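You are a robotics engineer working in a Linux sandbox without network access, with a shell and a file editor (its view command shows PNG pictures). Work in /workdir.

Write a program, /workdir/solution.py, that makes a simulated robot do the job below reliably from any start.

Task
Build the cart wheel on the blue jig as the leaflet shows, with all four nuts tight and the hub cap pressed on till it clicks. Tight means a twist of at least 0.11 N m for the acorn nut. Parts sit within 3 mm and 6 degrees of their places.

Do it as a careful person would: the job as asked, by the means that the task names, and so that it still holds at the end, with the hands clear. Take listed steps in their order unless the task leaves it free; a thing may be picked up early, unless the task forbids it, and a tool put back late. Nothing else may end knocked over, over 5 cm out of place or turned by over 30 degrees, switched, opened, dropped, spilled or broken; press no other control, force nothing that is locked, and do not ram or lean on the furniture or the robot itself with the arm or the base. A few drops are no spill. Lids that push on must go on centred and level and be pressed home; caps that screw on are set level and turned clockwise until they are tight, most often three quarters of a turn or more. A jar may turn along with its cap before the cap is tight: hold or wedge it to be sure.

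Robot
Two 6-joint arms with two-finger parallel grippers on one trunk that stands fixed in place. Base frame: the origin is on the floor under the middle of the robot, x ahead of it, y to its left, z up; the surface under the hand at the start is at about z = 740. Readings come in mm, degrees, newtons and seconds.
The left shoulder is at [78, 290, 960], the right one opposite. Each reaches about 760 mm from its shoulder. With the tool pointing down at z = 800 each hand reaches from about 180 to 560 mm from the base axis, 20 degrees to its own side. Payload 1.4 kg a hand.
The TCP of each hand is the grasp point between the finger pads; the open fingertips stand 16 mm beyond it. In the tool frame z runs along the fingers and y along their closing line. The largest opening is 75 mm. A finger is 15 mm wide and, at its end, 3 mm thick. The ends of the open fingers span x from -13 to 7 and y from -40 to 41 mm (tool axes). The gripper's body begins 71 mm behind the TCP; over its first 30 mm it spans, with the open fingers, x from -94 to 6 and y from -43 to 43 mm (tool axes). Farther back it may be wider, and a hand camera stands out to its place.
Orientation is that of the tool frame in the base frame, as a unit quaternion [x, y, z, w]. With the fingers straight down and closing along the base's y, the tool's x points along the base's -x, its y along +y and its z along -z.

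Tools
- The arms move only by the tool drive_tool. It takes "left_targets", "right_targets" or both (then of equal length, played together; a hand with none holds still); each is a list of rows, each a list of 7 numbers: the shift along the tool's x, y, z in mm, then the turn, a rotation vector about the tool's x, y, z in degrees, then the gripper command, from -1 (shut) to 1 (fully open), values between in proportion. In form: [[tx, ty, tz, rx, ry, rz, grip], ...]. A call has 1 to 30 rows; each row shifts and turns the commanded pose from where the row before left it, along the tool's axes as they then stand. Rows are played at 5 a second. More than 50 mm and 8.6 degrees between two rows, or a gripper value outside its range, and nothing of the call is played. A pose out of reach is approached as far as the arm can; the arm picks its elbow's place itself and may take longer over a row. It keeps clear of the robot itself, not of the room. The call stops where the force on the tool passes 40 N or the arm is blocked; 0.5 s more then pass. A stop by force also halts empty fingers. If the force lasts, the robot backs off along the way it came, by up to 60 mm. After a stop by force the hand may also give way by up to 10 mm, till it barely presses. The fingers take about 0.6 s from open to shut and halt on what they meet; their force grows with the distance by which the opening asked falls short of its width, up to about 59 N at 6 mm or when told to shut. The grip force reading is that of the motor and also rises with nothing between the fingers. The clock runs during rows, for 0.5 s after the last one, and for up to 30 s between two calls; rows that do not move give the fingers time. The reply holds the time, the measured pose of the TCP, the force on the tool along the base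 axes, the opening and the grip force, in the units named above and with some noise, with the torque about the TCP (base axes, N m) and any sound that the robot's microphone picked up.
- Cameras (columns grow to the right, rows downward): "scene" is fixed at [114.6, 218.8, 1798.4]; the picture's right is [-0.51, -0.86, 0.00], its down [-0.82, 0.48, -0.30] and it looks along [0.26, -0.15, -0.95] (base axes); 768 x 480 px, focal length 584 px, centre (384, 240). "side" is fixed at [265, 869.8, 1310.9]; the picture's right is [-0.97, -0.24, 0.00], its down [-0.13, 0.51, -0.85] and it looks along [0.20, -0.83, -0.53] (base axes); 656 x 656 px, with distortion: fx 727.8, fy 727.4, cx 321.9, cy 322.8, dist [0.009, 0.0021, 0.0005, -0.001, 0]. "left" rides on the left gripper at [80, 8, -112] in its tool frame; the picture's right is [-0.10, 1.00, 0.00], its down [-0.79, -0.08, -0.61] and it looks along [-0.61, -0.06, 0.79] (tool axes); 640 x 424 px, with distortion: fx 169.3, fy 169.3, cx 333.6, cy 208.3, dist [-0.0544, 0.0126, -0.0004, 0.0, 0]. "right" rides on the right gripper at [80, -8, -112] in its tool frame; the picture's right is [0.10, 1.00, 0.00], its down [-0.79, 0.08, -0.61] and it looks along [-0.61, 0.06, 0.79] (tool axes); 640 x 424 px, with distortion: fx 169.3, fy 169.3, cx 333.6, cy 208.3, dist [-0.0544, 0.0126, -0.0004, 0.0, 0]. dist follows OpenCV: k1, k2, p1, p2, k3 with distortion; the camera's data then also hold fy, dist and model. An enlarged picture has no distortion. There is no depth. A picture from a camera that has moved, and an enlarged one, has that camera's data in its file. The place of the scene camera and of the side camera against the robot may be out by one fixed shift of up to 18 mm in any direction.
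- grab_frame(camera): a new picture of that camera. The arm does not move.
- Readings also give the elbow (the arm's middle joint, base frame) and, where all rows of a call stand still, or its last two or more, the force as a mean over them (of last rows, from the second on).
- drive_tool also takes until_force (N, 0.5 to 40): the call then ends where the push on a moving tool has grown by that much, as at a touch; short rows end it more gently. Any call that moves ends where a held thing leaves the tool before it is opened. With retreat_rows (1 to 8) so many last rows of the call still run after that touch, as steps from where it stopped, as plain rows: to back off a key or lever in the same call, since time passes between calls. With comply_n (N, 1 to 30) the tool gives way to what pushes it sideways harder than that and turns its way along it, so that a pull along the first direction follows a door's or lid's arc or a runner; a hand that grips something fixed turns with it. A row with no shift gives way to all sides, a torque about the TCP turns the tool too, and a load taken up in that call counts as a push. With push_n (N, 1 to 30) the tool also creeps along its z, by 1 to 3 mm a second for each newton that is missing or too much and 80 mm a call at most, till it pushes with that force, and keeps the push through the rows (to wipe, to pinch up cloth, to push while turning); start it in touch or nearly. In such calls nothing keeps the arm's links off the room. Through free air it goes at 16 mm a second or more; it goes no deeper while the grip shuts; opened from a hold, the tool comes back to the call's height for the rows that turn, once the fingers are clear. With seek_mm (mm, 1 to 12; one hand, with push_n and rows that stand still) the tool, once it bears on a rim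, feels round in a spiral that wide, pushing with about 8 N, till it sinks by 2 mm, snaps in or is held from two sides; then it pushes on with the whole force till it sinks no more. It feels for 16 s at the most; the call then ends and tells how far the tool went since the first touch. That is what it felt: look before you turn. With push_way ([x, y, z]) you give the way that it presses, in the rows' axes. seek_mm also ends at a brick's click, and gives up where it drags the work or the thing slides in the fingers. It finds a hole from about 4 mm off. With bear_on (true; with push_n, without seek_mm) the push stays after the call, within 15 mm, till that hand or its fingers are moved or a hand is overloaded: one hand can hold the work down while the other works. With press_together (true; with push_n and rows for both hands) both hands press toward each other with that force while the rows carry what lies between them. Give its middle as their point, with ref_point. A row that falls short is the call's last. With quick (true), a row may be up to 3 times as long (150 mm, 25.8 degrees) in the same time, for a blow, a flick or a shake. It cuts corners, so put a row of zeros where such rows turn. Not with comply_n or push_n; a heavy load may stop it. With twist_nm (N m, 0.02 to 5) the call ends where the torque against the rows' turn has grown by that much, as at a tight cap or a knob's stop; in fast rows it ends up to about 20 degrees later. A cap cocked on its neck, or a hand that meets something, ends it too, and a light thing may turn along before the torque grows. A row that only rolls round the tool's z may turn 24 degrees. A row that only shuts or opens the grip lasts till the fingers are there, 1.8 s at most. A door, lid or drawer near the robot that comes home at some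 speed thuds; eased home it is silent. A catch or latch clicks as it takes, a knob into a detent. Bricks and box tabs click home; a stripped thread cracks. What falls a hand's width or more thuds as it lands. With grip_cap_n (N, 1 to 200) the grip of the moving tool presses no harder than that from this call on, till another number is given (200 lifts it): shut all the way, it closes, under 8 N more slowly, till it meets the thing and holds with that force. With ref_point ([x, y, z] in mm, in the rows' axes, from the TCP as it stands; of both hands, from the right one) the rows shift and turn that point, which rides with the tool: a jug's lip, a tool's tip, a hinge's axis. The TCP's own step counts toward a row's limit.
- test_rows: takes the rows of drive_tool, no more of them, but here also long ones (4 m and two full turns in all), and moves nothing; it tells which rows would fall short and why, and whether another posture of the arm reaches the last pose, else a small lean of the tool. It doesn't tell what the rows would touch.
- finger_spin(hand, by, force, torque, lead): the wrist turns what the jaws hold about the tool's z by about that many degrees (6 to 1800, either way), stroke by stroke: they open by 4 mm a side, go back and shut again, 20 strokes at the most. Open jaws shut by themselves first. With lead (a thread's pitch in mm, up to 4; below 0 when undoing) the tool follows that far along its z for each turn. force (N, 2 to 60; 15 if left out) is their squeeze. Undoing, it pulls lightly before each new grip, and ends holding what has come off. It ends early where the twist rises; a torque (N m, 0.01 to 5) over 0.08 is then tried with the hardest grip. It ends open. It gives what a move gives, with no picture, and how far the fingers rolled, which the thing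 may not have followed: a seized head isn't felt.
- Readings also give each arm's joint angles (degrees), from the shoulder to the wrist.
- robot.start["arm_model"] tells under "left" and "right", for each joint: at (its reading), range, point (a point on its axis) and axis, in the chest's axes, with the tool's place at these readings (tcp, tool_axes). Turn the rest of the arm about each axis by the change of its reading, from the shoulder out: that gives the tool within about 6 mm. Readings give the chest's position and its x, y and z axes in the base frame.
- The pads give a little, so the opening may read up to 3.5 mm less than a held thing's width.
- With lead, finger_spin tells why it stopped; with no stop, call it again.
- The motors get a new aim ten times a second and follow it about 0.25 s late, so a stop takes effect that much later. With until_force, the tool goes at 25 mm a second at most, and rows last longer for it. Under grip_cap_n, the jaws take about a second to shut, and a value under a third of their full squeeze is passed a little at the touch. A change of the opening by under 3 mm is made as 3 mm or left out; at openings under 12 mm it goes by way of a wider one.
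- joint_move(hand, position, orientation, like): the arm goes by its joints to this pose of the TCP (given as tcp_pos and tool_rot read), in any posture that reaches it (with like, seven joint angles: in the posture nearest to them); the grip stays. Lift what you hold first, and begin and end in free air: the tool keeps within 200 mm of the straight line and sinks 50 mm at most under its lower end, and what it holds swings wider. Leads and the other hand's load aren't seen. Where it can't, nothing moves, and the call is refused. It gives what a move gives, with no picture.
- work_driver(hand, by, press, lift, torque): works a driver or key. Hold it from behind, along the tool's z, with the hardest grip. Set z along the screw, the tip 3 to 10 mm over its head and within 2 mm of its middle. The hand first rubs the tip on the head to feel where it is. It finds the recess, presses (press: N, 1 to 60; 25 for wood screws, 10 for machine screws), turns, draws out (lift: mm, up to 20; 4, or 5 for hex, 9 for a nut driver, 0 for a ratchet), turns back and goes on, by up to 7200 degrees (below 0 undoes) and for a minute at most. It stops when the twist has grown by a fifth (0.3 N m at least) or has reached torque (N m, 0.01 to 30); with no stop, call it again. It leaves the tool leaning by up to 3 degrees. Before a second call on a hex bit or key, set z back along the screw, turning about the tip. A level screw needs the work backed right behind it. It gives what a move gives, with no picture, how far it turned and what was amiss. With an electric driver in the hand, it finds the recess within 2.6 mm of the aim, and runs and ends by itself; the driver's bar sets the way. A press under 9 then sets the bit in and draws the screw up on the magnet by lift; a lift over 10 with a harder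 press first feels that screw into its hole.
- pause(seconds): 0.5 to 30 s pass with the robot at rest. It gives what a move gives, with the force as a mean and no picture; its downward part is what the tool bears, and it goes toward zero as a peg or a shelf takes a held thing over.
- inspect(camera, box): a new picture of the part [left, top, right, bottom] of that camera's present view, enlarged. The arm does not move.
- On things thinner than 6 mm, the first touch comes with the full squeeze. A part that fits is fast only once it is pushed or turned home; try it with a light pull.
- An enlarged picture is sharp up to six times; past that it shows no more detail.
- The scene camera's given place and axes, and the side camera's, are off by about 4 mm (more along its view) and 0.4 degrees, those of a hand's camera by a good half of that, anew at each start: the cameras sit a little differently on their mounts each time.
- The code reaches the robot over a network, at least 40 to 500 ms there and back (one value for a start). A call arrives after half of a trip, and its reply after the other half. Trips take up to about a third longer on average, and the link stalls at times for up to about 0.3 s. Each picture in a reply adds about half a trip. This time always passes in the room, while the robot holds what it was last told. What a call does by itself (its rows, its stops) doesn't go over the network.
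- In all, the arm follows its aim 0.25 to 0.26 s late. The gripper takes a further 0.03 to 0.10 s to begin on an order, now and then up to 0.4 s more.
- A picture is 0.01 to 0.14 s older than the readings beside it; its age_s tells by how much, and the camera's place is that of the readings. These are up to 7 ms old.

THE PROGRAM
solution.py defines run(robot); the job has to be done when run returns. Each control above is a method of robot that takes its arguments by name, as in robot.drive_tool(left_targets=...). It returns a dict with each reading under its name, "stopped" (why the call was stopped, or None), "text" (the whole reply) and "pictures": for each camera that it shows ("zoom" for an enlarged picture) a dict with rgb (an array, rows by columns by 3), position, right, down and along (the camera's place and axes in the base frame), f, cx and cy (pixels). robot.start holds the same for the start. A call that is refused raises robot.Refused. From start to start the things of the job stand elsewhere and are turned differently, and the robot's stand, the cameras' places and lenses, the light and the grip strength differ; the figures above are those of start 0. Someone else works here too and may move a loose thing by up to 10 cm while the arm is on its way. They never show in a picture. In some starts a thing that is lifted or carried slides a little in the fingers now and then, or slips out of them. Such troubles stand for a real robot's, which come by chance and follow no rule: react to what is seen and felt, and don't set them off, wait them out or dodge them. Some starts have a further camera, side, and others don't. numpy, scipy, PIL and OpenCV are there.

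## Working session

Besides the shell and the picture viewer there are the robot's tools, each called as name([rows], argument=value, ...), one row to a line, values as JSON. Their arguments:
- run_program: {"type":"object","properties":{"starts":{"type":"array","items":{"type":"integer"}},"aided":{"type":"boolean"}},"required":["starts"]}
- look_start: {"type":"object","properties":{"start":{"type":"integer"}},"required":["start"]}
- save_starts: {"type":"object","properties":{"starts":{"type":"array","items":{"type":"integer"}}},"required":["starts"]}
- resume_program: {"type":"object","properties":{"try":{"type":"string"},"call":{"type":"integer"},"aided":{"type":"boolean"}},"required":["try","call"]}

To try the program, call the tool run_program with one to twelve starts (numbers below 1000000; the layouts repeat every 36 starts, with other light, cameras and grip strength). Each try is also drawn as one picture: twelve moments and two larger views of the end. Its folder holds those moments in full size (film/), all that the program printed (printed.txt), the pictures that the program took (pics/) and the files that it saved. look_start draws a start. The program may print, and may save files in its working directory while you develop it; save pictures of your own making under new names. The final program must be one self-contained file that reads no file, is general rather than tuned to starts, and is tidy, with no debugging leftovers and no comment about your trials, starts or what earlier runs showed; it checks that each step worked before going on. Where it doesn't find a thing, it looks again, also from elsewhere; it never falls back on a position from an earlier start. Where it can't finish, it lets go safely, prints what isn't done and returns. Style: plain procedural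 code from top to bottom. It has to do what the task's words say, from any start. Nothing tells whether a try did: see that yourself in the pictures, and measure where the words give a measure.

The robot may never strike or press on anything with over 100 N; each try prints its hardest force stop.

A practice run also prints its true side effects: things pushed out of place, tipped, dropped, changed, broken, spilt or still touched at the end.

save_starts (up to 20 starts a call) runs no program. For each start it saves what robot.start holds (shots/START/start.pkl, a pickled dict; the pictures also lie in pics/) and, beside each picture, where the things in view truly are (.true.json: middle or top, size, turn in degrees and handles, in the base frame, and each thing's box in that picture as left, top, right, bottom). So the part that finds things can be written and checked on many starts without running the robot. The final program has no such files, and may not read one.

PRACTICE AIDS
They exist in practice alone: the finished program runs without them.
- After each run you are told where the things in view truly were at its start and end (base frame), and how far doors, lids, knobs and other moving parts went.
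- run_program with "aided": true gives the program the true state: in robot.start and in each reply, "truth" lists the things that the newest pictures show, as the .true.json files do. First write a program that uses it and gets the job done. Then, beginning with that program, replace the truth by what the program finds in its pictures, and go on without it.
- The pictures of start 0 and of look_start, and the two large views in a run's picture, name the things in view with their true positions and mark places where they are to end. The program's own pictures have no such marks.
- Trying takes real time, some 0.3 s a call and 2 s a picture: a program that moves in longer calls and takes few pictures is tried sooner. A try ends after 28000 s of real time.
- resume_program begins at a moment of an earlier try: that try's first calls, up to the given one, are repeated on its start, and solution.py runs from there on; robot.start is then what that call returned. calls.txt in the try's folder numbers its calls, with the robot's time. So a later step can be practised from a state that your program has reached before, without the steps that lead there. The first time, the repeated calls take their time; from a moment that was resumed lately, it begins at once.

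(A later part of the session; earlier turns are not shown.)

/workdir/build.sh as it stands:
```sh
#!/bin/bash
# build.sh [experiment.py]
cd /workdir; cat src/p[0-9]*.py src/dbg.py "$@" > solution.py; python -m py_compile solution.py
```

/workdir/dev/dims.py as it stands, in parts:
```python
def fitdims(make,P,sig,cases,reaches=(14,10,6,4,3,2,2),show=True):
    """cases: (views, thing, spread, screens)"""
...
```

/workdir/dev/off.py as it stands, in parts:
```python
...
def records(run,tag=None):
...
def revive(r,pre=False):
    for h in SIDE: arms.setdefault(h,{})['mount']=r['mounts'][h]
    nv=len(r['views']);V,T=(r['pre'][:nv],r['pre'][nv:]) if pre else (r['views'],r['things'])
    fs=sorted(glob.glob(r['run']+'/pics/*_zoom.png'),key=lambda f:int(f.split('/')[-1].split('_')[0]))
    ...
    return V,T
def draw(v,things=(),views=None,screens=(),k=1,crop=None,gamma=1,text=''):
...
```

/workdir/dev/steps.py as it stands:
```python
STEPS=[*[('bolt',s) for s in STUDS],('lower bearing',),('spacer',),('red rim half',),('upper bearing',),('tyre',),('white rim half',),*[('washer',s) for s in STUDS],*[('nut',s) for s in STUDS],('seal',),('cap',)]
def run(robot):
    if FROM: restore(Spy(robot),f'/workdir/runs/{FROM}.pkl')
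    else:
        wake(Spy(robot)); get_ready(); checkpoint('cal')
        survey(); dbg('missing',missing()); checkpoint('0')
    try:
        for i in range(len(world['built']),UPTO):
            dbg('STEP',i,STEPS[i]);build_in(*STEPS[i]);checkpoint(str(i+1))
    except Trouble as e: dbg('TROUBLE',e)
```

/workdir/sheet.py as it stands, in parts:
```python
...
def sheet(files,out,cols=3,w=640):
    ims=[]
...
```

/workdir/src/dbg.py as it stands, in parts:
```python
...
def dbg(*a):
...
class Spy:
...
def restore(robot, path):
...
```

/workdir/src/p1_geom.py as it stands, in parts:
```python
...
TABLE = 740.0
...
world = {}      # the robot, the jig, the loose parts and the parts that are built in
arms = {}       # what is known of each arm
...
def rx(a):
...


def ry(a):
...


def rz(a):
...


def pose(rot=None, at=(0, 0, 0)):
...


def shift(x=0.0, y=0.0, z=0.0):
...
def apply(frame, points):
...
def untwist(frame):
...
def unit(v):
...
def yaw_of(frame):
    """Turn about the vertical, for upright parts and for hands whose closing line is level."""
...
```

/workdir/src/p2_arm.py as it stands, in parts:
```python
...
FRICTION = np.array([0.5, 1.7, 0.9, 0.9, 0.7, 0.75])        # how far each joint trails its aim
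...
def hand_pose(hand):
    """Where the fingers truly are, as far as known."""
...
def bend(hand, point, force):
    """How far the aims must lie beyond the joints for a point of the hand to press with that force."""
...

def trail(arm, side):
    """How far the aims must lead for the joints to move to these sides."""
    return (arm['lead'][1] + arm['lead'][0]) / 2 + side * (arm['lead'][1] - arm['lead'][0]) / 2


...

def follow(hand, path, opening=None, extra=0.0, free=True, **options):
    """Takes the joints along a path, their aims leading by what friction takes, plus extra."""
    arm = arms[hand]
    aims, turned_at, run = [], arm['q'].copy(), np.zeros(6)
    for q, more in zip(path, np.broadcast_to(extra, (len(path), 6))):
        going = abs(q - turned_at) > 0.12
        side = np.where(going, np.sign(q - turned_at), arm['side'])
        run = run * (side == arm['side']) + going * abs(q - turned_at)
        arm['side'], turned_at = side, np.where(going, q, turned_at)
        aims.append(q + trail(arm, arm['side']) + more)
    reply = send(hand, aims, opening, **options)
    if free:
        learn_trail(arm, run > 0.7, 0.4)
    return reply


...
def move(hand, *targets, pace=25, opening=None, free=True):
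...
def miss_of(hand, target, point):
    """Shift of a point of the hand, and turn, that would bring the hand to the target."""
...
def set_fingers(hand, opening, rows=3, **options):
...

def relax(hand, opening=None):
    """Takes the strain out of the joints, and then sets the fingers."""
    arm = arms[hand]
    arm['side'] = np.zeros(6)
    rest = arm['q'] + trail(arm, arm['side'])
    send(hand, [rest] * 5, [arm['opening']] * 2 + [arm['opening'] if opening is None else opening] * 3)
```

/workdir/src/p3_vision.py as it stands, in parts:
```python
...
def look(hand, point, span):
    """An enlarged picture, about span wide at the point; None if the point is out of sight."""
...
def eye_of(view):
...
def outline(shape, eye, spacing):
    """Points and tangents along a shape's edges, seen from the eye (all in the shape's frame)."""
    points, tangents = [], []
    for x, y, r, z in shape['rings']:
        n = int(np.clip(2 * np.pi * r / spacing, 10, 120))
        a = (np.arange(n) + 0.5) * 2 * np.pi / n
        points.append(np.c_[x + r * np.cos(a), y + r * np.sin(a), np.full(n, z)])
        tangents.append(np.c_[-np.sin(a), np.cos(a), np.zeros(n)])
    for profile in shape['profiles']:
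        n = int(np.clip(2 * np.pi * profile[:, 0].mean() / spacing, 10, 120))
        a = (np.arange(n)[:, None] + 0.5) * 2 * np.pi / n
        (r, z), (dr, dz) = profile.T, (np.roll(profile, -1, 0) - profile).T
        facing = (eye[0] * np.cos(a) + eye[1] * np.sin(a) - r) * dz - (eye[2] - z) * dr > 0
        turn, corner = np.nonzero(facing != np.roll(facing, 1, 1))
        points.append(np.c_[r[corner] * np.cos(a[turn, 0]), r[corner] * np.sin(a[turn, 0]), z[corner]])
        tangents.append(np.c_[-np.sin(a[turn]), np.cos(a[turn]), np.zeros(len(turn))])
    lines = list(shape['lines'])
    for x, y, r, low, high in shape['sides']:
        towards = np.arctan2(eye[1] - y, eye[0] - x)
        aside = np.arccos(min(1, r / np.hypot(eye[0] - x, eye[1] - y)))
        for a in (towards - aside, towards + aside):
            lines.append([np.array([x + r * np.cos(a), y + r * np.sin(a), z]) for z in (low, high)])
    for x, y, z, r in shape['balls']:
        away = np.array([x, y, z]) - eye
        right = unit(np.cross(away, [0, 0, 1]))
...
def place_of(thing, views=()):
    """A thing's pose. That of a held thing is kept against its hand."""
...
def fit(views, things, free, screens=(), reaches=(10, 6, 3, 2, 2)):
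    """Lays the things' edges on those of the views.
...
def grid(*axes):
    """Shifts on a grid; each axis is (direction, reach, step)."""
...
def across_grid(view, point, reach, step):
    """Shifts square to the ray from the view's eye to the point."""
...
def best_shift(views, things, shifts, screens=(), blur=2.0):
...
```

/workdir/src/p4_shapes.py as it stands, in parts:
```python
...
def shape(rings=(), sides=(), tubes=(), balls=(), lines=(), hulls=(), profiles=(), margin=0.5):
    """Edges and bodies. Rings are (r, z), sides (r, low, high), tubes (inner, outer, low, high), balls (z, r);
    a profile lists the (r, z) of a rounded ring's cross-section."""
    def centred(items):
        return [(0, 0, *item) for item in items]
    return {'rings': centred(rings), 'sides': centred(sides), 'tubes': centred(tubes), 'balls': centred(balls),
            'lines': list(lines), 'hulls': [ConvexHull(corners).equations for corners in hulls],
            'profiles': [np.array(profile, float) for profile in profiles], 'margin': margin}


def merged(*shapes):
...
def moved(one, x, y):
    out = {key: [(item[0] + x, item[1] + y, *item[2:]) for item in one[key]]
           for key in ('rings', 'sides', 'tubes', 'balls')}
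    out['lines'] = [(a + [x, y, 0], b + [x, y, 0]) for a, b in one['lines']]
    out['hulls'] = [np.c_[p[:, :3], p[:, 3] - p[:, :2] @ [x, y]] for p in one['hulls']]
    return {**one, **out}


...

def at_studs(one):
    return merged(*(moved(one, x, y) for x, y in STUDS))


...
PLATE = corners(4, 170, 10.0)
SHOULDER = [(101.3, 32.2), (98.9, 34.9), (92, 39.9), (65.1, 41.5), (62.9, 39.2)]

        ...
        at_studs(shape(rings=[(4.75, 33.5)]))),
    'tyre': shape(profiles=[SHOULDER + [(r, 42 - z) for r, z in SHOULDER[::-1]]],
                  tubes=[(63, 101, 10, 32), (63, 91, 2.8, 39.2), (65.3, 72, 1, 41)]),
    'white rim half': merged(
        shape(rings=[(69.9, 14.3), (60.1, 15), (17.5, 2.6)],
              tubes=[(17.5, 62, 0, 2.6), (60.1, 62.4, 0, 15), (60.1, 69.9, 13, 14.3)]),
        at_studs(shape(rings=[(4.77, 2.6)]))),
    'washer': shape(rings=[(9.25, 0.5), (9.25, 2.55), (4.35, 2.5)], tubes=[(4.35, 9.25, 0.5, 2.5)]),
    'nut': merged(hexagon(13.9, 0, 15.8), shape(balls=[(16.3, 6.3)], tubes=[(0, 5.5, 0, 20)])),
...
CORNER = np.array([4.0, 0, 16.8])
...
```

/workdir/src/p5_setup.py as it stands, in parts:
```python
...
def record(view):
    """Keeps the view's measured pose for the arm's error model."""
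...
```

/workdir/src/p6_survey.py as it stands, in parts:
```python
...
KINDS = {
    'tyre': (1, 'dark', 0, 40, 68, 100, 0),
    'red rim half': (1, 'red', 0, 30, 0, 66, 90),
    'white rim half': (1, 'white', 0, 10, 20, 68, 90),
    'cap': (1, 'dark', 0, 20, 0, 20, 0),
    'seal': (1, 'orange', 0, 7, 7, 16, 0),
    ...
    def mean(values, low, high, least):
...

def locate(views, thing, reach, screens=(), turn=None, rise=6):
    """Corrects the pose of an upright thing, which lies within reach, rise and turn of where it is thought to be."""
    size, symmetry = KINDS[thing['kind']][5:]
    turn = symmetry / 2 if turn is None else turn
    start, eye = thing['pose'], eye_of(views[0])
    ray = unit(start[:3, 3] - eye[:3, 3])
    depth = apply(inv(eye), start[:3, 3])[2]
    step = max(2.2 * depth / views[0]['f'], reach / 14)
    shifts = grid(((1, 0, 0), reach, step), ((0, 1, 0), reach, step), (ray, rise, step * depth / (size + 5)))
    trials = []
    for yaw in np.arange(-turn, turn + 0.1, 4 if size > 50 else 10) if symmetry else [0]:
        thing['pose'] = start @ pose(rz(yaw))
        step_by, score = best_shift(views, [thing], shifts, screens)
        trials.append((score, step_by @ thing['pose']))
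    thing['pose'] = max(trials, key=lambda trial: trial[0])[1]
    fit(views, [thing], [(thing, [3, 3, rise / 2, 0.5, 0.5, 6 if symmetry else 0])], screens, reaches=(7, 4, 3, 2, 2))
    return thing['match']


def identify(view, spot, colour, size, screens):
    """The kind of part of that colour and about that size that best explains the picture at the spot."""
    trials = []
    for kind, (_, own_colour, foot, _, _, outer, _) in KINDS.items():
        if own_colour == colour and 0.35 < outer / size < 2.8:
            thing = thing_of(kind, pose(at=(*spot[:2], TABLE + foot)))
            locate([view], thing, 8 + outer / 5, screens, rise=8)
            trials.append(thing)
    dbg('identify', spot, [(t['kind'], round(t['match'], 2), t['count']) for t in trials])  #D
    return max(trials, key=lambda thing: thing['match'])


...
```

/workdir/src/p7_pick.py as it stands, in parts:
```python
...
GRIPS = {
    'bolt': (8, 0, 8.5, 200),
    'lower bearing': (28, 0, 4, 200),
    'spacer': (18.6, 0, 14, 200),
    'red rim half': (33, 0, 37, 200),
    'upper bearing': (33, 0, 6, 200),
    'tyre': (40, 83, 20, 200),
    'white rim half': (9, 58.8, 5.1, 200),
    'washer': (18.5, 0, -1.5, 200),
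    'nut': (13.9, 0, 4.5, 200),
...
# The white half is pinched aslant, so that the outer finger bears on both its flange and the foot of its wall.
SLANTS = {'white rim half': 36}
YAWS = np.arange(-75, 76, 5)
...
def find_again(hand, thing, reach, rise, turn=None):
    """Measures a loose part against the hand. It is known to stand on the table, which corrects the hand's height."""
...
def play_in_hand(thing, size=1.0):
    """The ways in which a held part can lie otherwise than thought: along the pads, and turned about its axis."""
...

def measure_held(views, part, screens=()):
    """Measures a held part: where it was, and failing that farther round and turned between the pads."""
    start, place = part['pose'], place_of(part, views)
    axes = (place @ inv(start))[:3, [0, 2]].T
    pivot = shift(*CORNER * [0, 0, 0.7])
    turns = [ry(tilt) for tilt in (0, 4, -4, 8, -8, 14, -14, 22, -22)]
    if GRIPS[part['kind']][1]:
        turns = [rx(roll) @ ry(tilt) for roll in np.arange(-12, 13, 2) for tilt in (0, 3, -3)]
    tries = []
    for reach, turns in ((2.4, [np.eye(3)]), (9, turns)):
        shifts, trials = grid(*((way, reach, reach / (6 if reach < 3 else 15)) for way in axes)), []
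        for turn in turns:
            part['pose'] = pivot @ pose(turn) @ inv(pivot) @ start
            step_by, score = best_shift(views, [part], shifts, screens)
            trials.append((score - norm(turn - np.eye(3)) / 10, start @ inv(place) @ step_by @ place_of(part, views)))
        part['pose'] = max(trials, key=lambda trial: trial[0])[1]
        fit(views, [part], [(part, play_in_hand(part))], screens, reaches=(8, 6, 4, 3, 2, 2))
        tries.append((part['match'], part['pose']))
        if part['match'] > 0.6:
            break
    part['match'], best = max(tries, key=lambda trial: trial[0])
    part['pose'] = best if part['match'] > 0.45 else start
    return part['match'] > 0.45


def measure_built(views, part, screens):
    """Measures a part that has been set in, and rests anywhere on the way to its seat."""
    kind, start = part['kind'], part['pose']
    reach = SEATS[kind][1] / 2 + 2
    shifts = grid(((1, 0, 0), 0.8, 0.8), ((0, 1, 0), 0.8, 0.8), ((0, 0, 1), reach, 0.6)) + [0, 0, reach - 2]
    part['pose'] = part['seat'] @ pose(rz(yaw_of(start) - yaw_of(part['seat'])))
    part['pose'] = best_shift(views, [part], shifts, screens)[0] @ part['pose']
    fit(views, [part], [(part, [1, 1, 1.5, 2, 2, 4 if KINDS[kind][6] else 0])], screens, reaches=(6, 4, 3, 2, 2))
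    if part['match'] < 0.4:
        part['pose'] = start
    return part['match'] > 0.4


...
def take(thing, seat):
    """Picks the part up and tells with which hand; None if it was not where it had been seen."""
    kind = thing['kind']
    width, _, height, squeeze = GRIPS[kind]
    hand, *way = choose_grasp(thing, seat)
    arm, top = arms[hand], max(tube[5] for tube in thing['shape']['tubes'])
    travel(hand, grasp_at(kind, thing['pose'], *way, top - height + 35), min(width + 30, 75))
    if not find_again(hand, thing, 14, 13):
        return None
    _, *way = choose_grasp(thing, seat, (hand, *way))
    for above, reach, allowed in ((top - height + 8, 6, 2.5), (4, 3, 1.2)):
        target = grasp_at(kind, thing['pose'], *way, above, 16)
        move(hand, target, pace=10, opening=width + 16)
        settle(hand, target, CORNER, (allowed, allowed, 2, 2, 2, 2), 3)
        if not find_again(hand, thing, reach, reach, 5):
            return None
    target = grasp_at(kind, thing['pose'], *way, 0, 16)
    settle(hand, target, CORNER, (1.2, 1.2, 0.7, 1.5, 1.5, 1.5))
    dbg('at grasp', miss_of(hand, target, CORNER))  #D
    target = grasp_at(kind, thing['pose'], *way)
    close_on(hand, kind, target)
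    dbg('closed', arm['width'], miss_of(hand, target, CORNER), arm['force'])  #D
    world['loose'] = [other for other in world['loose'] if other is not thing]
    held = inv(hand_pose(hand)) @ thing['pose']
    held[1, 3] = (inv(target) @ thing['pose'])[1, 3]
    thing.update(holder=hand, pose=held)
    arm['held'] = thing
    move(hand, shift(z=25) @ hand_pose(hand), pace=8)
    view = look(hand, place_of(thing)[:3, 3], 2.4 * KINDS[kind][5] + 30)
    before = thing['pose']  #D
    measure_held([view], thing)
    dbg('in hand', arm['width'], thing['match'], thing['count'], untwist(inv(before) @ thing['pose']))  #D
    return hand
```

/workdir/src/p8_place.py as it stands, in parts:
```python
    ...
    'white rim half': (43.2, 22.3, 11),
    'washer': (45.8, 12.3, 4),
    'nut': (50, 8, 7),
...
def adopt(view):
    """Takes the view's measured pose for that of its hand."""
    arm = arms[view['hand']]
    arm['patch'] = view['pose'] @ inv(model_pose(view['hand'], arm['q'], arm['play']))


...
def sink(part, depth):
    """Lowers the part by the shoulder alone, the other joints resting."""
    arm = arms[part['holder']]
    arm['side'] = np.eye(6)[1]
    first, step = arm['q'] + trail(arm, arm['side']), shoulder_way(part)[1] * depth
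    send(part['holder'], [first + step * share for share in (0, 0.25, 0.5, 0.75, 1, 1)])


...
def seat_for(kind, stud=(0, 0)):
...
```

```bash
cd /workdir && W=210 ./lg | grep find_again; python - <<'E'
exec(open('dev/off.py').read())
R=records('024_start8','grip');F=records('024_start8','fit');print([(r['id'],r['call']) for r in F])
ims=[revive(r)[0][0]['rgb'][::-1,::-1,::-1] for r in (R[0],R[-1])]
ims=[(255*(i/255.)**.7).astype('u1') for i in ims]
for r in (F[0],F[-1]):
    V,T=revive(r);ims.append(draw(V[0],T[:1],V,T[1:])[::-1,::-1].copy())
sheet(ims,'v/a.png',2,700)
E
```

```text
[476|620s] find_again white rim half 0.88 292 [-4.44 -3.15 -10.92 -0.29 0.91 -0.75]
[481|628s] find_again white rim half 0.79 282 [0.01 2.79 -1.11 -0.65 0.54 0.19]
[485|633s] find_again white rim half 0.76 273 [-0.24 0.56 0.57 -0.56 0.49 0.01]
[519|670s] find_again white rim half 0.72 240 [-21.05 16.49 -1.58 -0. 0.46 -0.29]
[521|676s] find_again failed 0.38
[(1, 476), (2, 481), (3, 485), (4, 495), (5, 495), (6, 519), (7, 521)]
```

View /workdir/v/a.png

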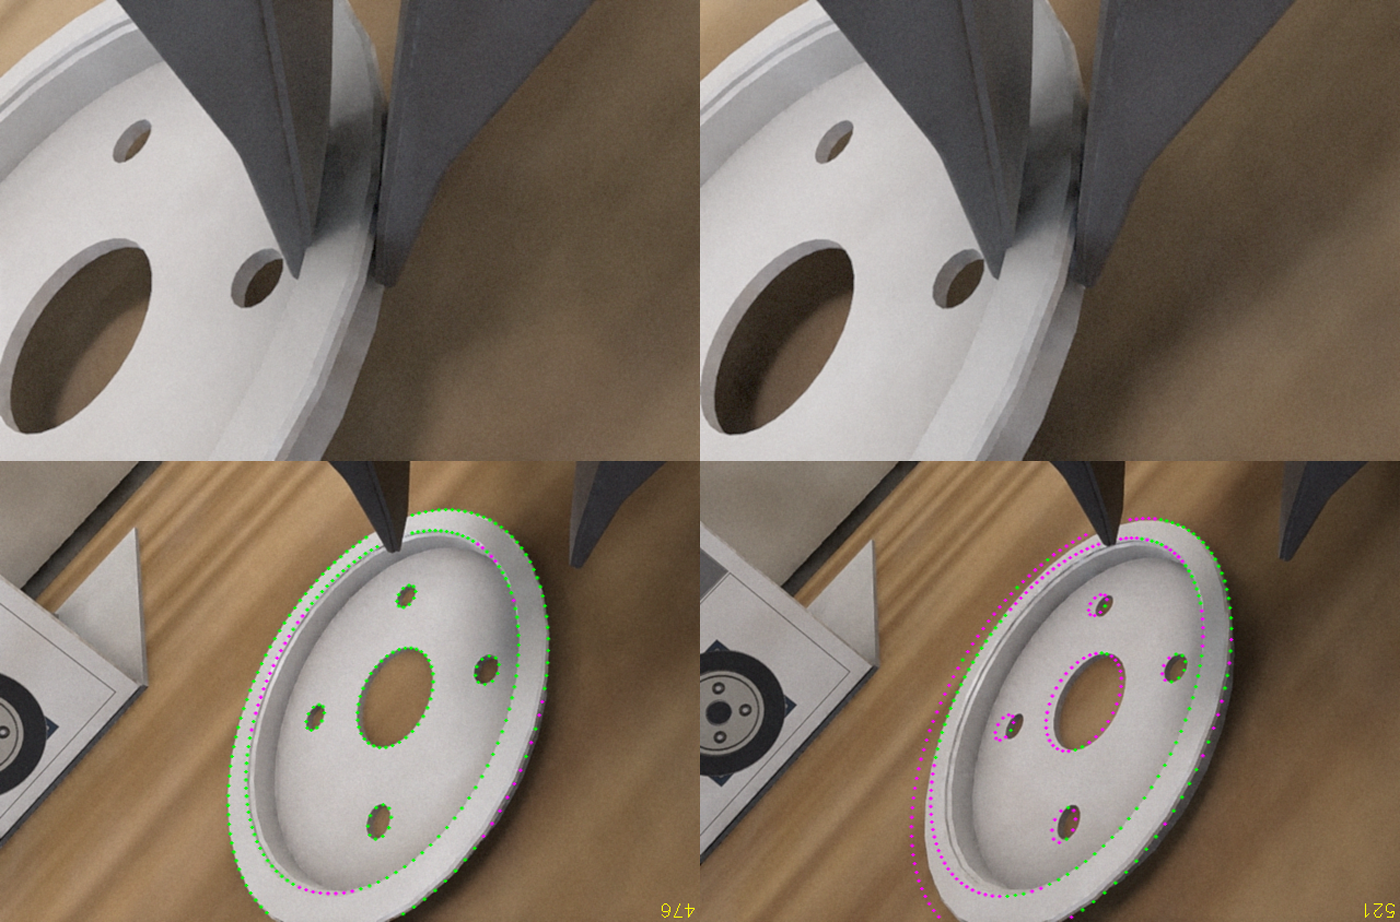

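```bash
cd /workdir && python - <<'E'
p='src/p3_vision.py'; s=open(p).read()
old=s[s.index("    for profile in shape['profiles']"):s.index("    lines = list(shape['lines'])")]
new='''    for x, y, *profile in shape['profiles']:
        (r, z), (dr, dz) = np.transpose(profile[:-1]), np.diff(profile, axis=0).T
        n = int(np.clip(2 * np.pi * r.mean() / spacing, 10, 120))
        a = (np.arange(n)[:, None] + 0.5) * 2 * np.pi / n
        facing = ((eye[0] - x) * np.cos(a) + (eye[1] - y) * np.sin(a) - r) * dz - (eye[2] - z) * dr > 0
        turn, corner = np.nonzero(facing[:, 1:] != facing[:, :-1])
        a, r, z = a[turn, 0], r[corner + 1], z[corner + 1]
        points.append(np.c_[x + r * np.cos(a), y + r * np.sin(a), z])
        tangents.append(np.c_[-np.sin(a), np.cos(a), np.zeros(len(a))])
'''
s=s.replace(old,new)
open(p,'w').write(s)
p='src/p4_shapes.py'; s=open(p).read()
s=s.replace("a profile lists the (r, z) of a rounded ring's cross-section.","a profile is a chain of (r, z) along a turned surface, of which only the outline shows.")
s=s.replace("""'profiles': [np.array(profile, float) for profile in profiles], 'margin'""","""'profiles': centred(profiles), 'margin'""")
s=s.replace("for key in ('rings', 'sides', 'tubes', 'balls')}","for key in ('rings', 'sides', 'tubes', 'balls', 'profiles')}").replace("return {**one, **out}","return {**out, 'margin': one['margin']}")
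s=s.replace("profiles=[SHOULDER + [(r, 42 - z) for r, z in SHOULDER[::-1]]],","profiles=[SHOULDER + [(r, 42 - z) for r, z in SHOULDER[::-1]] + SHOULDER[:2]],")
s=s.replace('''def at_studs(one):''','''def bore(r, low, high):
    return [(r + 1, high), (r, high), (r, low), (r + 1, low)]


def at_studs(one):''')
open(p,'w').write(s)
E
cat > /tmp/w.py <<'E'
exec(open('dev/off.py').read());exec(open('dev/dims.py').read())
cases=[]
for run in ('020_start8','022_start8','023_start8','024_start8'):
  for r in records(run,'fit'):
    t=r['things'][0]
    if t['kind']=='white rim half' and t['match']>.72 and len(r['views'])==1 and (not t['holder'] or r['id']%4==0):
        V,T=revive(r);cases.append((V,T[0],np.array([2,2,2,1,1,1]),T[1:]))
print(len(cases))
def make(P):
    return merged(shape(rings=[(P['rc'],P['h'])],
       profiles=[[(55,0),(P['rb'],0),(P['rw'],1),(P['rw'],P['zu']),(P['ru'],P['zu']),(P['ro'],P['zo']),(P['rt'],P['zt']),(P['ri'],P['zt']),(P['ri2'],P['zi']),(P['ri2'],3)],bore(P['rc'],P['b'],P['h'])],
       tubes=[(18,61.5,0,.2),(60.3,62,1,14.5),(60.3,69,13.3,14.3)]),at_studs(shape(rings=[(P['rh'],P['h'])],profiles=[bore(P['rh'],P['b'],P['h'])])))
P=fitdims(make,dict(rc=17.5,h=2.6,b=.3,rb=61.5,rw=62.4,zu=13,ru=69.5,ro=70,zo=14,rt=69.2,zt=15.3,ri=60.8,ri2=60,zi=14.5,rh=4.77),{'*':1,'b':0},cases,reaches=(10,6,6,4,3,2,2,2))
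sheet([draw(v,[c[1]],c[0],c[3],k=1.3)[::-1,::-1].copy() for c in (cases[0],cases[2],cases[5],cases[-5]) for v in c[0]],'v/a.png',2,750)
E
python /tmp/w.py
```

```text
23
rc=17.49(0.02) h=0.34(0.04) rb=61.50(1.00) rw=64.49(0.05) zu=12.35(0.11) ru=70.13(0.07) ro=69.82(0.08) zo=12.57(0.21) rt=69.31(0.68) zt=14.82(0.34) ri=61.43(0.20) ri2=59.74(0.13) zi=12.64(0.70) rh=4.76(0.02) match 0.72
```

View /workdir/v/a.png

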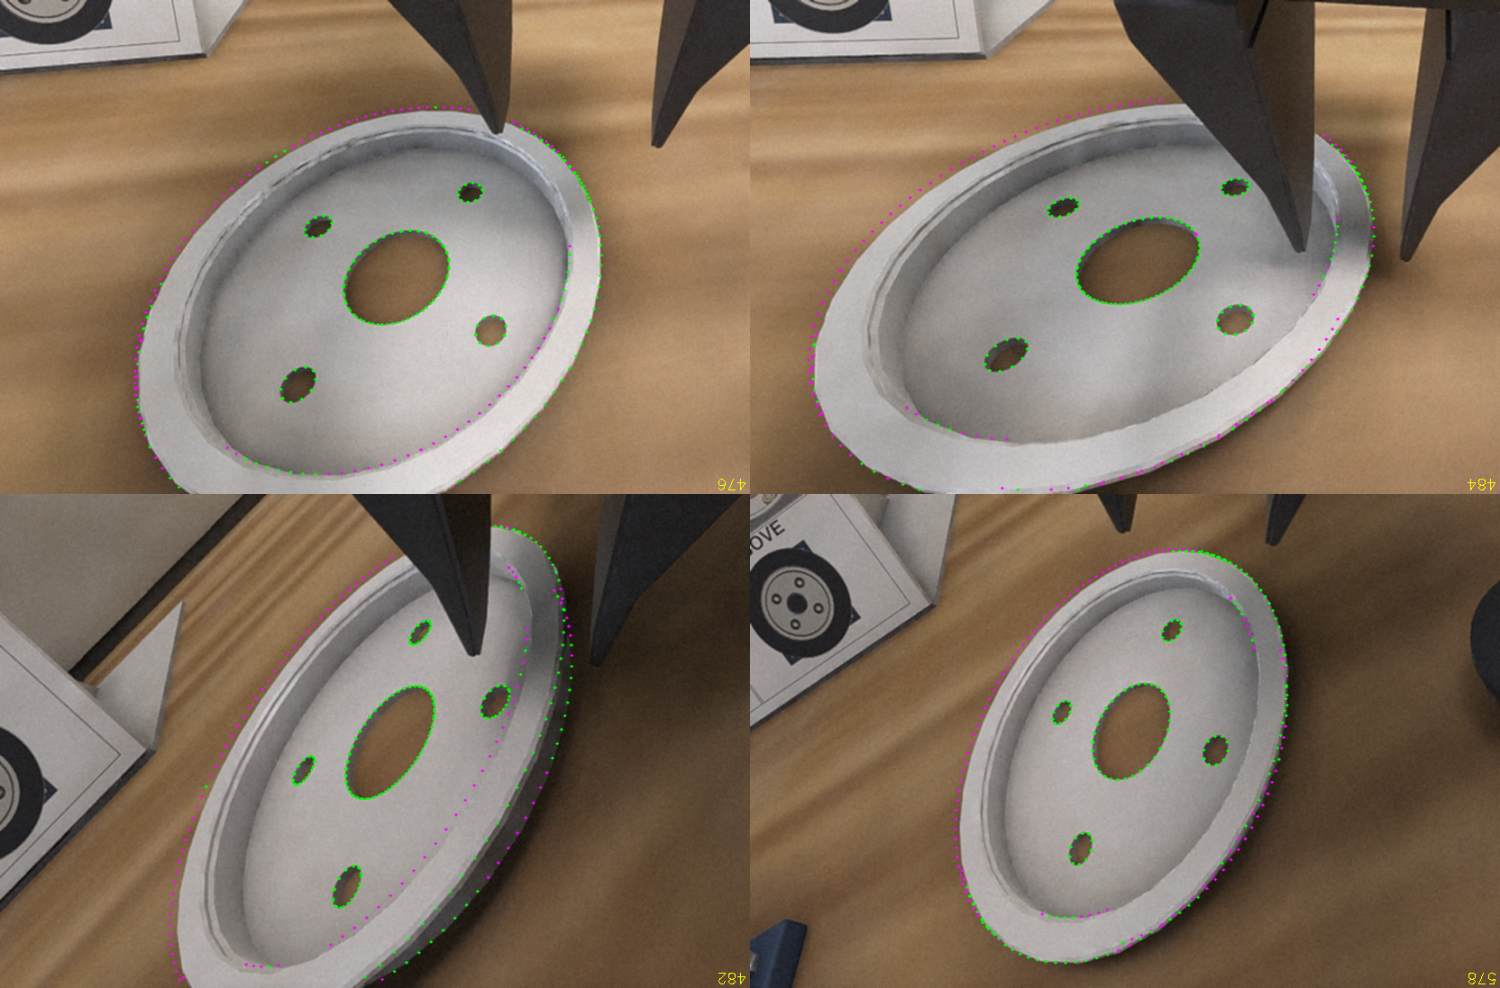

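```bash
cd /workdir && sed -i "s/{'\*':1,'b':0},cases,reaches=(10,6,6,4,3,2,2,2))/{'*':.7,'h':0},cases,reaches=(3,3,3,2,2,2,2))/; s/zt=15.3/zt=14.6/; s/zo=14,/zo=13.8,/; s/zu=13,/zu=12.3,/; s/zi=14.5/zi=14/; s/b=.3/b=0.2/; s/(18,61.5,0,.2),(60.3,62,1,14.5),(60.3,69,13.3,14.3)/(18,61.5,-1,-.8),(60.5,62,1,13.5),(60.5,69,12.8,13.5)/" /tmp/w.py && python /tmp/w.py
```

```text
23
rc=17.48(0.02) b=-0.37(0.04) rb=61.73(0.10) rw=62.66(0.05) zu=12.85(0.11) ru=69.72(0.08) ro=69.91(0.06) zo=14.18(0.11) rt=69.28(0.12) zt=14.98(0.08) ri=60.78(0.09) ri2=59.31(0.07) zi=12.39(0.19) rh=4.75(0.02) match 0.92
```

View /workdir/v/a.png

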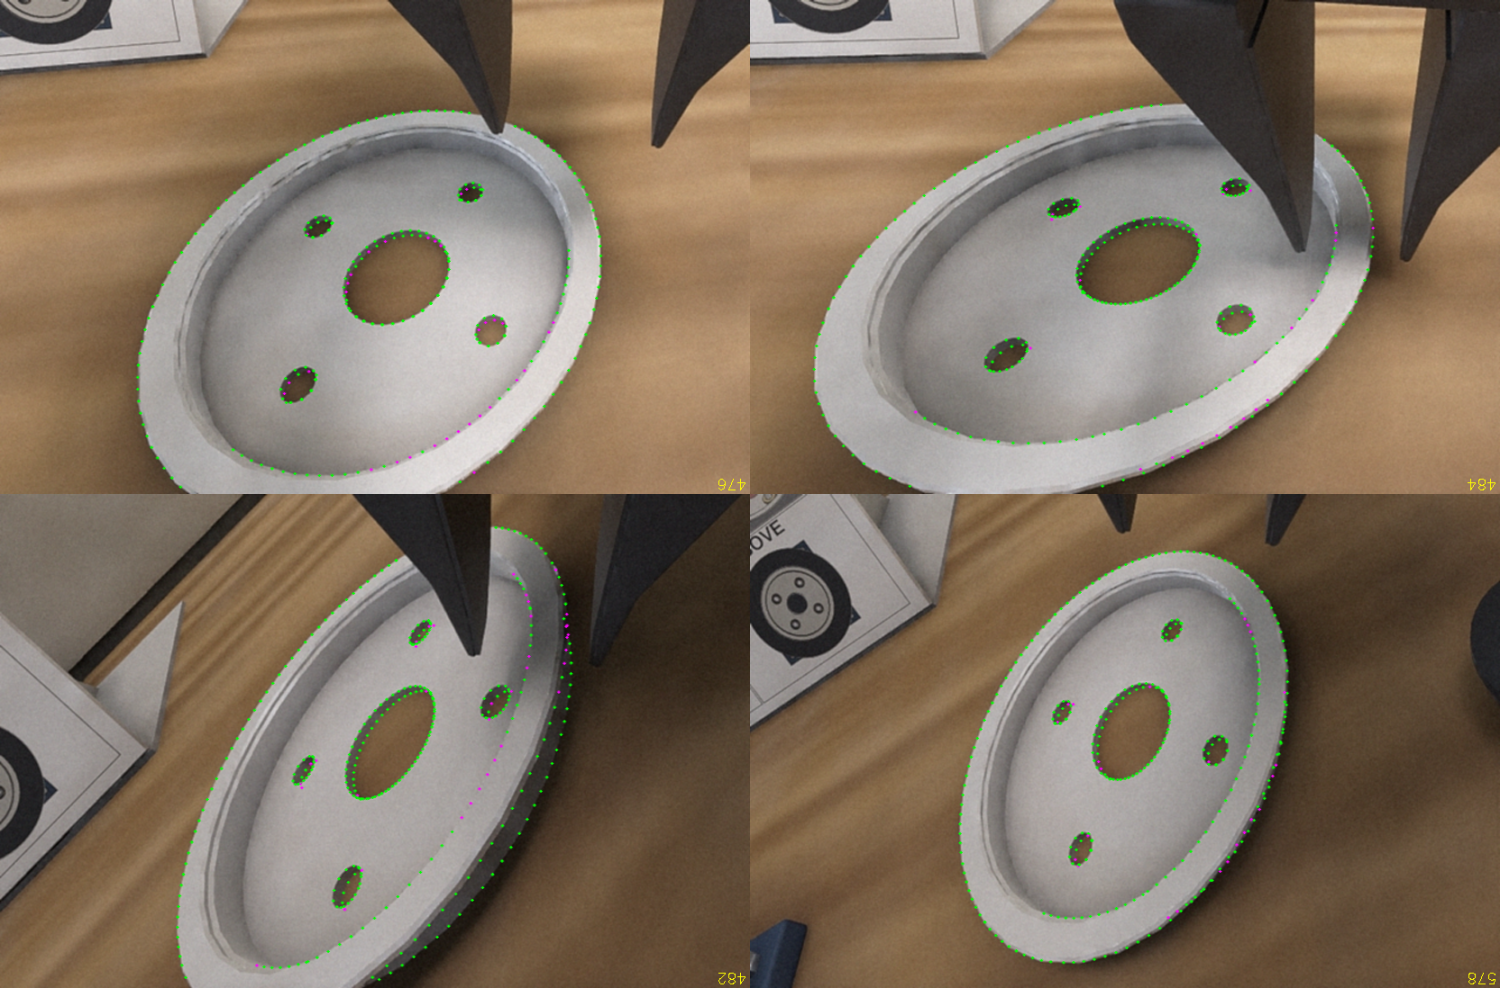

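```bash
cd /workdir && python - <<'E'
p='src/p4_shapes.py'; s=open(p).read()
old=s[s.index("    'white rim half': merged("):s.index("    'washer':")]
new='''    'white rim half': merged(
        shape(rings=[(17.5, 3)], profiles=[DISH, bore(17.5, 0, 3)],
              tubes=[(17.7, 62, -0.6, -0.4), (59.6, 62.4, 1.2, 13), (60.5, 69.6, 13.4, 14.8)]),
        at_studs(shape(rings=[(4.75, 3)], profiles=[bore(4.75, 0, 3)]))),
'''
s=s.replace(old,new).replace("SHOULDER = [","""DISH = [(55, 0.4), (61.7, 0.4), (62.65, 1.4), (62.65, 13.25), (69.7, 13.25), (69.9, 14.6), (69.3, 15.4), (60.8, 15.4),
        (59.3, 12.8), (59.3, 3)]
SHOULDER = [""")
open(p,'w').write(s)

p='src/p7_pick.py'; s=open(p).read()
old=s[s.index("def measure_held"):s.index("def measure_built")]
new='''def measure_held(views, part, screens=()):
    """Measures a held part: where it was, and failing that farther round and turned between the pads."""
    start, place = part['pose'], place_of(part, views)
    axes = (place @ inv(start))[:3, [0, 2]].T
    pivot = shift(*CORNER * [0, 0, 0.7])
    turns = [(0, tilt, 0) for tilt in (0, 4, -4, 8, -8, 14, -14, 22, -22)]
    if GRIPS[part['kind']][1]:
        spins = (0, 3, -3, 6, -6) if KINDS[part['kind']][6] else (0,)
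        turns = list(itertools.product(np.arange(-6, 7, 2), (0, 3, -3), spins))
    best, match = start, 0.37
    for reach, turns in ((2.4, [(0, 0, 0)]), (9, turns)):
        shifts, trials = grid(*((way, reach, reach / (6 if reach < 3 else 13)) for way in axes)), []
        for roll, tilt, spin in turns:
            part['pose'] = pivot @ pose(rx(roll) @ ry(tilt)) @ inv(pivot) @ start @ pose(rz(spin))
            step_by, score = best_shift(views, [part], shifts, screens)
            trials.append((score - norm((roll, tilt, spin)) / 400, start @ inv(place) @ step_by @ place_of(part, views)))
        part['pose'] = max(trials, key=lambda trial: trial[0])[1]
        fit(views, [part], [(part, play_in_hand(part))], screens, reaches=(6, 4, 3, 2, 2))
        if part['match'] > match + 0.08:
            best, match = part['pose'], part['match']
        if match > 0.75:
            break
    part.update(pose=best, match=match)
    return best is not start


'''
s=s.replace(old,new)
s=s.replace("""    held = inv(hand_pose(hand)) @ thing['pose']
    held[1, 3] = (inv(target) @ thing['pose'])[1, 3]
""","""    held = inv(target if GRIPS[kind][1] else hand_pose(hand)) @ thing['pose']
    held[1, 3] = (inv(target) @ thing['pose'])[1, 3]
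""")
s=s.replace("'white rim half': (9, 58.8, 5.1, 200),","'white rim half': (9.8, 58.6, 4.7, 200),").replace("SLANTS = {'white rim half': 36}","SLANTS = {'white rim half': 34}\nWEIGHTS = {'tyre': 3.5, 'red rim half': 1.8, 'white rim half': 1.4}")
s=s.replace("thing['match'], thing['count'], untwist(inv(before) @ thing['pose']))  #D","thing['match'], thing['count'], untwist(inv(before) @ thing['pose']), arm['force'])  #D")
s=s.replace("top - height + 35), min(width + 30, 75))\n    if not find_again(hand, thing, 14, 13):","top - height + 35), min(width + 30, 75))\n    if not find_again(hand, thing, 14, 18):")
open(p,'w').write(s)

p='src/p2_arm.py'; s=open(p).read()
old=s[s.index("def trail("):s.index("def follow(")]
new='''def burden(hand):
    """How far the aims must lead to carry what the hand holds."""
    held = arms[hand]['held']
    return bend(hand, place_of(held)[:3, 3], [0, 0, WEIGHTS.get(held['kind'], 0)]) if held else np.zeros(6)


def trail(hand, side):
    """How far the aims must lead for the joints to move to these sides."""
    back, forth = arms[hand]['lead']
    return (forth + back) / 2 + side * (forth - back) / 2 + burden(hand)


def learn_trail(hand, slid, rate):
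    """Joints that have just slid to rest show how far they trail."""
    arm = arms[hand]
    behind = arm['aim'] - arm['q'] - burden(hand)
    for j in np.flatnonzero(slid):
        way, side = int(arm['side'][j] > 0), arm['side'][j]
        found = np.clip(behind[j], side * FRICTION[j] - 2.5, side * FRICTION[j] + 2.5)
        arm['lead'][way, j] += rate * (found - arm['lead'][way, j])


'''
s=s.replace(old,new).replace("trail(arm,","trail(hand,").replace("\n\n\n\ndef relax","\n\n\ndef relax")
open(p,'w').write(s)
p='src/p8_place.py'; s=open(p).read()
s=s.replace("first, step = arm['q'] + trail(arm, arm['side'])","first, step = arm['q'] + trail(part['holder'], arm['side'])").replace("trail(arm,","trail(hand,")
s=s.replace("'washer': (45.8, 12.3, 4),","'washer': (46.2, 11.9, 4),")
open(p,'w').write(s)
E
cat > dev/e12.py <<'E'
def run(robot):
    restore(Spy(robot),'/workdir/runs/020_start8/state_9.pkl')
    kind='white rim half'
    for t in world['loose']: t['pose'][2,3]=TABLE+KINDS[t['kind']][2]
    for slant in (34,34,40,40,34,34):
        SLANTS[kind]=slant
        part=[t for t in world['loose'] if t['kind']==kind][0];place=part['pose']
        hand=take(part,seat_for(kind))
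        if not hand: continue
        arm=arms[hand];p0=part['pose'].copy();h0=hand_pose(hand)
        try:
            for k,d in enumerate([(0,0,20),(-30,10,20),(0,0,0),(-30,10,20),(0,0,0)]):
                move(hand,shift(*d)@h0,pace=12)
                dbg(slant,k,arm['width'],arm['force'],miss_of(hand,shift(*d)@h0,CORNER))
            v=look(hand,place_of(part)[:3,3],200);measure_held([v],part);dbg('moved in hand',part['match'],untwist(inv(p0)@part['pose']))
            move(hand,shift(z=TABLE-2-place_of(part)[2,3])@hand_pose(hand),pace=8,free=False)
            place=place_of(part);place=pose(rz(yaw_of(place)),(*place[:2,3],TABLE))
            relax(hand,25)
        except Trouble as e:
            dbg('TROUBLE',e,arm['width']);set_fingers(hand,30)
        away=unit((hand_pose(hand)[:3, 3] - place[:3, 3]) * [1, 1, 0])
        arm['held']=None;part.update(holder=None,pose=place);world['loose'].append(part)
        move(hand,shift(*25*away[:2],40)@hand_pose(hand))
        find_again(hand,part,25,8)
E
./build.sh dev/e12.py
```

```text
(no output)
```

resume_program(try="020_start8", call=474)

```text
start 8: the program ran to its end; ended at 733 s after 63 calls; force stops 0; side effects: none; picture: runs/025_start8/film.png
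truly, at the start (base frame, mm): 
truly, at the end (base frame, mm): red rim half middle [510.0, 25.0, 778.0], turned -89.0 degrees; white rim half middle [610.0, -212.0, 748.0], turned -86.0 degrees; ribbed cart tire middle [510.0, 26.0, 776.0], turned -88.0 degrees; flanged bearing middle [510.0, 25.0, 801.0], turned -39.0 degrees; orange dust seal middle [355.0, -344.0, 744.0], turned -58.0 degrees; rim bolt middle [538.0, 53.0, 788.0], turned -31.0 degrees; yellow zinc washer middle [654.0, 331.0, 758.0], turned -98.0 degrees; rim bolt middle [482.0, 53.0, 788.0], turned -87.0 degrees; yellow zinc washer middle [648.0, 290.0, 758.0], turned -98.0 degrees; rim bolt middle [539.0, -3.0, 788.0], turned -90.0 degrees; yellow zinc washer middle [642.0, 248.0, 758.0], turned -98.0 degrees; rim bolt middle [482.0, -3.0, 788.0], turned -90.0 degrees; yellow zinc washer middle [636.0, 206.0, 758.0], turned -98.0 degrees; acorn nut middle [411.0, -379.0, 751.0], turned 7.0 degrees; acorn nut middle [567.0, -431.0, 751.0], turned 38.0 degrees; acorn nut middle [445.0, -372.0, 751.0], turned 30.0 degrees
```

```bash
cd /workdir && W=150 ./lg | grep -v "grasp white" | tail -90
```

```text
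[476|621s] find_again failed 0.44
[478|628s] find_again failed 0.42
[480|636s] find_again failed 0.39
[482|643s] find_again failed 0.19
[484|652s] find_again white rim half 0.92 326 [-4.8 -2.83 -12.02 -0.43 1.37 -0.57]
[486|658s] find_again white rim half 0.92 343 [0.84 2.21 -0.36 -0.91 0.98 0.04]
[489|661s] find_again white rim half 0.91 340 [-0.62 0.75 -0.16 -0.72 1.06 0.04]
[495|668s] at grasp [1. 2.54 -0.27 2.68 -0.72 0.35]
[497|671s] closed 7.90 [-3.1 -1.41 -3.52 -0.1 0.57 -0.14] [-5.5 1.4 2.7]
[499|673s] in hand 7.90 0.93 307 [2.38 -1.97 -4.33 -0.26 2.92 -2.73] [0.5 0. -4.2]
[500|676s] 34 0 7.90 [-0.8 0.9 -3.9] [-2.48 0.47 -2.88 0.1 0.8 0.06]
[501|678s] 34 1 7.90 [5.4 -1.4 -4.1] [0.05 -4.1 0.33 0.59 -0.03 -0.6]
[502|680s] 34 2 7.90 [-5.4 1.7 0.1] [-0.81 0.26 -2.29 0.89 0.57 -0.13]
[503|682s] 34 3 7.90 [4.5 -0.5 -3.7] [0.39 -4.28 1.58 0.34 -0.15 -0.6]
[504|684s] 34 4 7.90 [-5.6 1.6 -0.4] [-2.26 -0.74 -3.21 0.58 0.38 -0.54]
[505|684s] moved in hand 0.92 [-0.11 -0.09 -0.17 -0.1 0.18 -0.01]
[509|689s] find_again white rim half 0.91 328 [-0.19 -0.69 -1.19 -1. 1.16 0.05]
[511|695s] find_again white rim half 0.91 328 [-0.1 -0.14 -14.13 -0.81 1.25 -0.12]
[514|701s] find_again white rim half 0.92 343 [1.03 -0.44 1.51 -0.99 1.07 -0.07]
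[517|704s] find_again white rim half 0.91 335 [-0.39 2.97 0.21 -0.71 1.06 0.19]
[523|711s] at grasp [0.34 -1.09 -1. 1.31 -0.43 0.07]
[525|715s] closed 7.40 [-5.57 -1.24 -2.52 -0.62 1.16 0.02] [-3.8 -0.2 2.4]
[527|717s] in hand 7.40 0.95 303 [1.99 -2.56 -5.66 -1.94 3. -2.47] [-1.1 0.3 -3.9]
[528|720s] 34 0 7.40 [-0.1 0.8 -4.6] [-0.92 0.39 -0.16 0.01 0.07 0.01]
[529|722s] 34 1 7.40 [4.6 -1.6 -4.] [-1.62 2.93 2.05 1.6 0.06 0.58]
[530|723s] 34 2 7.40 [-5.1 1.7 0.7] [-1.72 -0.16 -1.41 0.83 0.41 0.12]
[531|725s] 34 3 7.40 [4.8 -1.6 -3.6] [0.63 -3.38 2.01 0.18 -0.2 -0.09]
[532|727s] 34 4 7.40 [-5.7 2. -0.3] [-0.98 -3.12 -2.19 0.19 0.42 -0.52]
[533|727s] moved in hand 0.94 [-0.12 -0.04 -0.13 -0.11 0.17 0.03]
[537|733s] find_again white rim half 0.88 334 [-0.86 -0.98 -1.16 -0.97 1.13 0.03]
```

```bash
cd /workdir && python - <<'E'
exec(open('dev/off.py').read())
F=records('025_start8','fit')
import pickle
w,a,_=pickle.load(open('runs/020_start8/state_9.pkl','rb'))
part=[t for t in w['loose'] if t['kind']=='white rim half'][0];print(part['pose'][:3,3],yaw_of(part['pose']))
ims=[]
for r in F[:5]:
    V,T=revive(r);t=T[0];print(r['id'],t['match'],t['pose'][:3,3],yaw_of(t['pose']))
    if r['id']<3: ims.append(draw(V[0],[t],V,T[1:])[::-1,::-1].copy())
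    for k in (1,2):
        t['pose']=part['pose'].copy();t['pose'][2,3]=740;t0=time.time()
        if k==2: t['pose']=pose(rz(yaw_of(t['pose'])),(587,-243,728))
        print('  ',locate(V,t,14 if k==1 else 5,T[1:],rise=18 if k==1 else 4),t['pose'][:3,3],yaw_of(t['pose']),time.time()-t0)
for h in a: print(h,a[h]['errors'])
sheet(ims,'v/a.png',2,600)
E
```

```text
[ 594.97 -238.51  739.64] 6.292618390267367
1 0.4369144141674042 [ 589.69 -242.52  730.89] 5.4597732014783364
   0.4369144141674042 [ 589.69 -242.52  730.89] 5.4597732014783364 2.510575294494629
   0.9130370616912842 [ 590.53 -242.3   727.65] 5.578570471654182 0.24551749229431152
2 0.42494356632232666 [ 590.07 -242.19  730.79] 5.37359507492179
   0.42494356632232666 [ 590.07 -242.19  730.79] 5.37359507492179 2.7038228511810303
   0.9085269570350647 [ 590.93 -242.01  727.55] 5.6935132408026075 0.23595023155212402
3 0.38963064551353455 [ 586.99 -240.42  733.83] 7.29546838667509
   0.38963064551353455 [ 586.99 -240.42  733.83] 7.29546838667509 2.9010941982269287
   0.9004473686218262 [ 589.43 -241.06  729.64] 5.639628848401602 0.2552461624145508
4 0.18614067137241364 [ 586.   -237.66  736.23] 12.335486182591985
   0.18614067137241364 [ 586.   -237.66  736.23] 12.335486182591985 3.138319492340088
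   0.9034392237663269 [ 588.84 -240.82  729.19] 5.642585714523868 0.2605161666870117
5 0.9243354797363281 [ 590.6  -241.98  727.98] 5.724749255800539
   0.9243354797363281 [ 590.6  -241.98  727.98] 5.724749255800539 2.832958221435547
   0.9212936758995056 [ 590.6  -241.97  727.98] 5.745130787644803 0.28032803535461426
left [-5.9   1.26  0.34  0.   -0.01 -1.12  0.95  0.02  0.19 -2.62  2.48  1.26  0.92 -0.97 -1.75 -0.04 -0.26 -0.51  0.13  0.04  0.01  0.01  0.11 -0.06 -0.21  0.43 -0.68 -0.17 -0.6   0.01]
right [ 7.81 -1.11 -2.05 -0.01 -0.02 -0.92 -0.92  0.48  0.8   1.62 -0.32 -0.19 -2.12 -0.48 -2.41  0.2  -0.51  0.17  0.1   0.16 -0.04 -0.05  0.14 -0.02 -0.23  2.96  0.01  0.15 -0.77 -0.  ]
```

View /workdir/v/a.png

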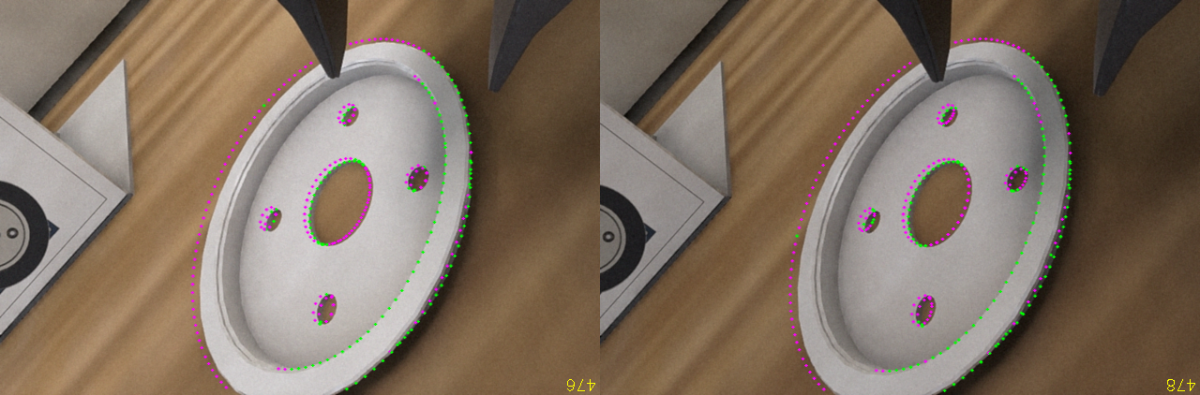

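```bash
cd /workdir && python - <<'E'
p='src/p6_survey.py'; s=open(p).read()
old=s[s.index("def locate"):s.index("def identify")]
new='''def locate(views, thing, reach, screens=(), turn=None, rise=6):
    """Corrects the pose of an upright thing, which lies within reach, rise and turn of where it is thought to be."""
    size, symmetry = KINDS[thing['kind']][5:]
    turn = symmetry / 2 if turn is None else turn
    start, eye = thing['pose'], eye_of(views[0])
    ray = unit(start[:3, 3] - eye[:3, 3])
    depth = apply(inv(eye), start[:3, 3])[2]
    step, far = max(2.2 * depth / views[0]['f'], reach / 14), np.hypot(reach, rise)
    shifts = across_grid(views[0], start[:3, 3], far, step)[:, None] + grid((ray, far, step * depth / (size + 5)))
    slack = min(step * depth / (size + 5) / 2, far)
    shifts = shifts[(norm(shifts[..., :2], axis=-1) < reach + slack) & (abs(shifts[..., 2]) < rise + slack)]
    trials = []
    for yaw in np.arange(-turn, turn + 0.1, 4 if size > 50 else 10) if symmetry else [0]:
        thing['pose'] = start @ pose(rz(yaw))
        step_by, score = best_shift(views, [thing], shifts, screens)
        trials.append((score, step_by @ thing['pose']))
    thing['pose'] = max(trials, key=lambda trial: trial[0])[1]
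    fit(views, [thing], [(thing, [3, 3, rise / 2, 0.7, 0.7, 6 if symmetry else 0])], screens, reaches=(7, 4, 3, 2, 2))
    return thing['match']


'''
s=s.replace(old,new); open(p,'w').write(s)
p='src/p7_pick.py'; s=open(p).read()
s=s.replace("find_again(hand, thing, 14, 18)","find_again(hand, thing, 14, 16, 8 if KINDS[kind][5] > 50 else None)")
open(p,'w').write(s)
p='src/p8_place.py'; s=open(p).read()
s=s.replace('''    arm['patch'] = view['pose'] @ inv(''','''    if min(norm(arm['q'] - q) for q, _, _ in arm['sightings']) > 10:
        record(view)
    arm['patch'] = view['pose'] @ inv(''')
open(p,'w').write(s)
E
sed -i "s#    try:#    for t in world['loose']: t['pose'][2,3]=TABLE+KINDS[t['kind']][2]\n    try:#" dev/steps.py
./st 11 020_start8/state_9
```

```text
call 474
```

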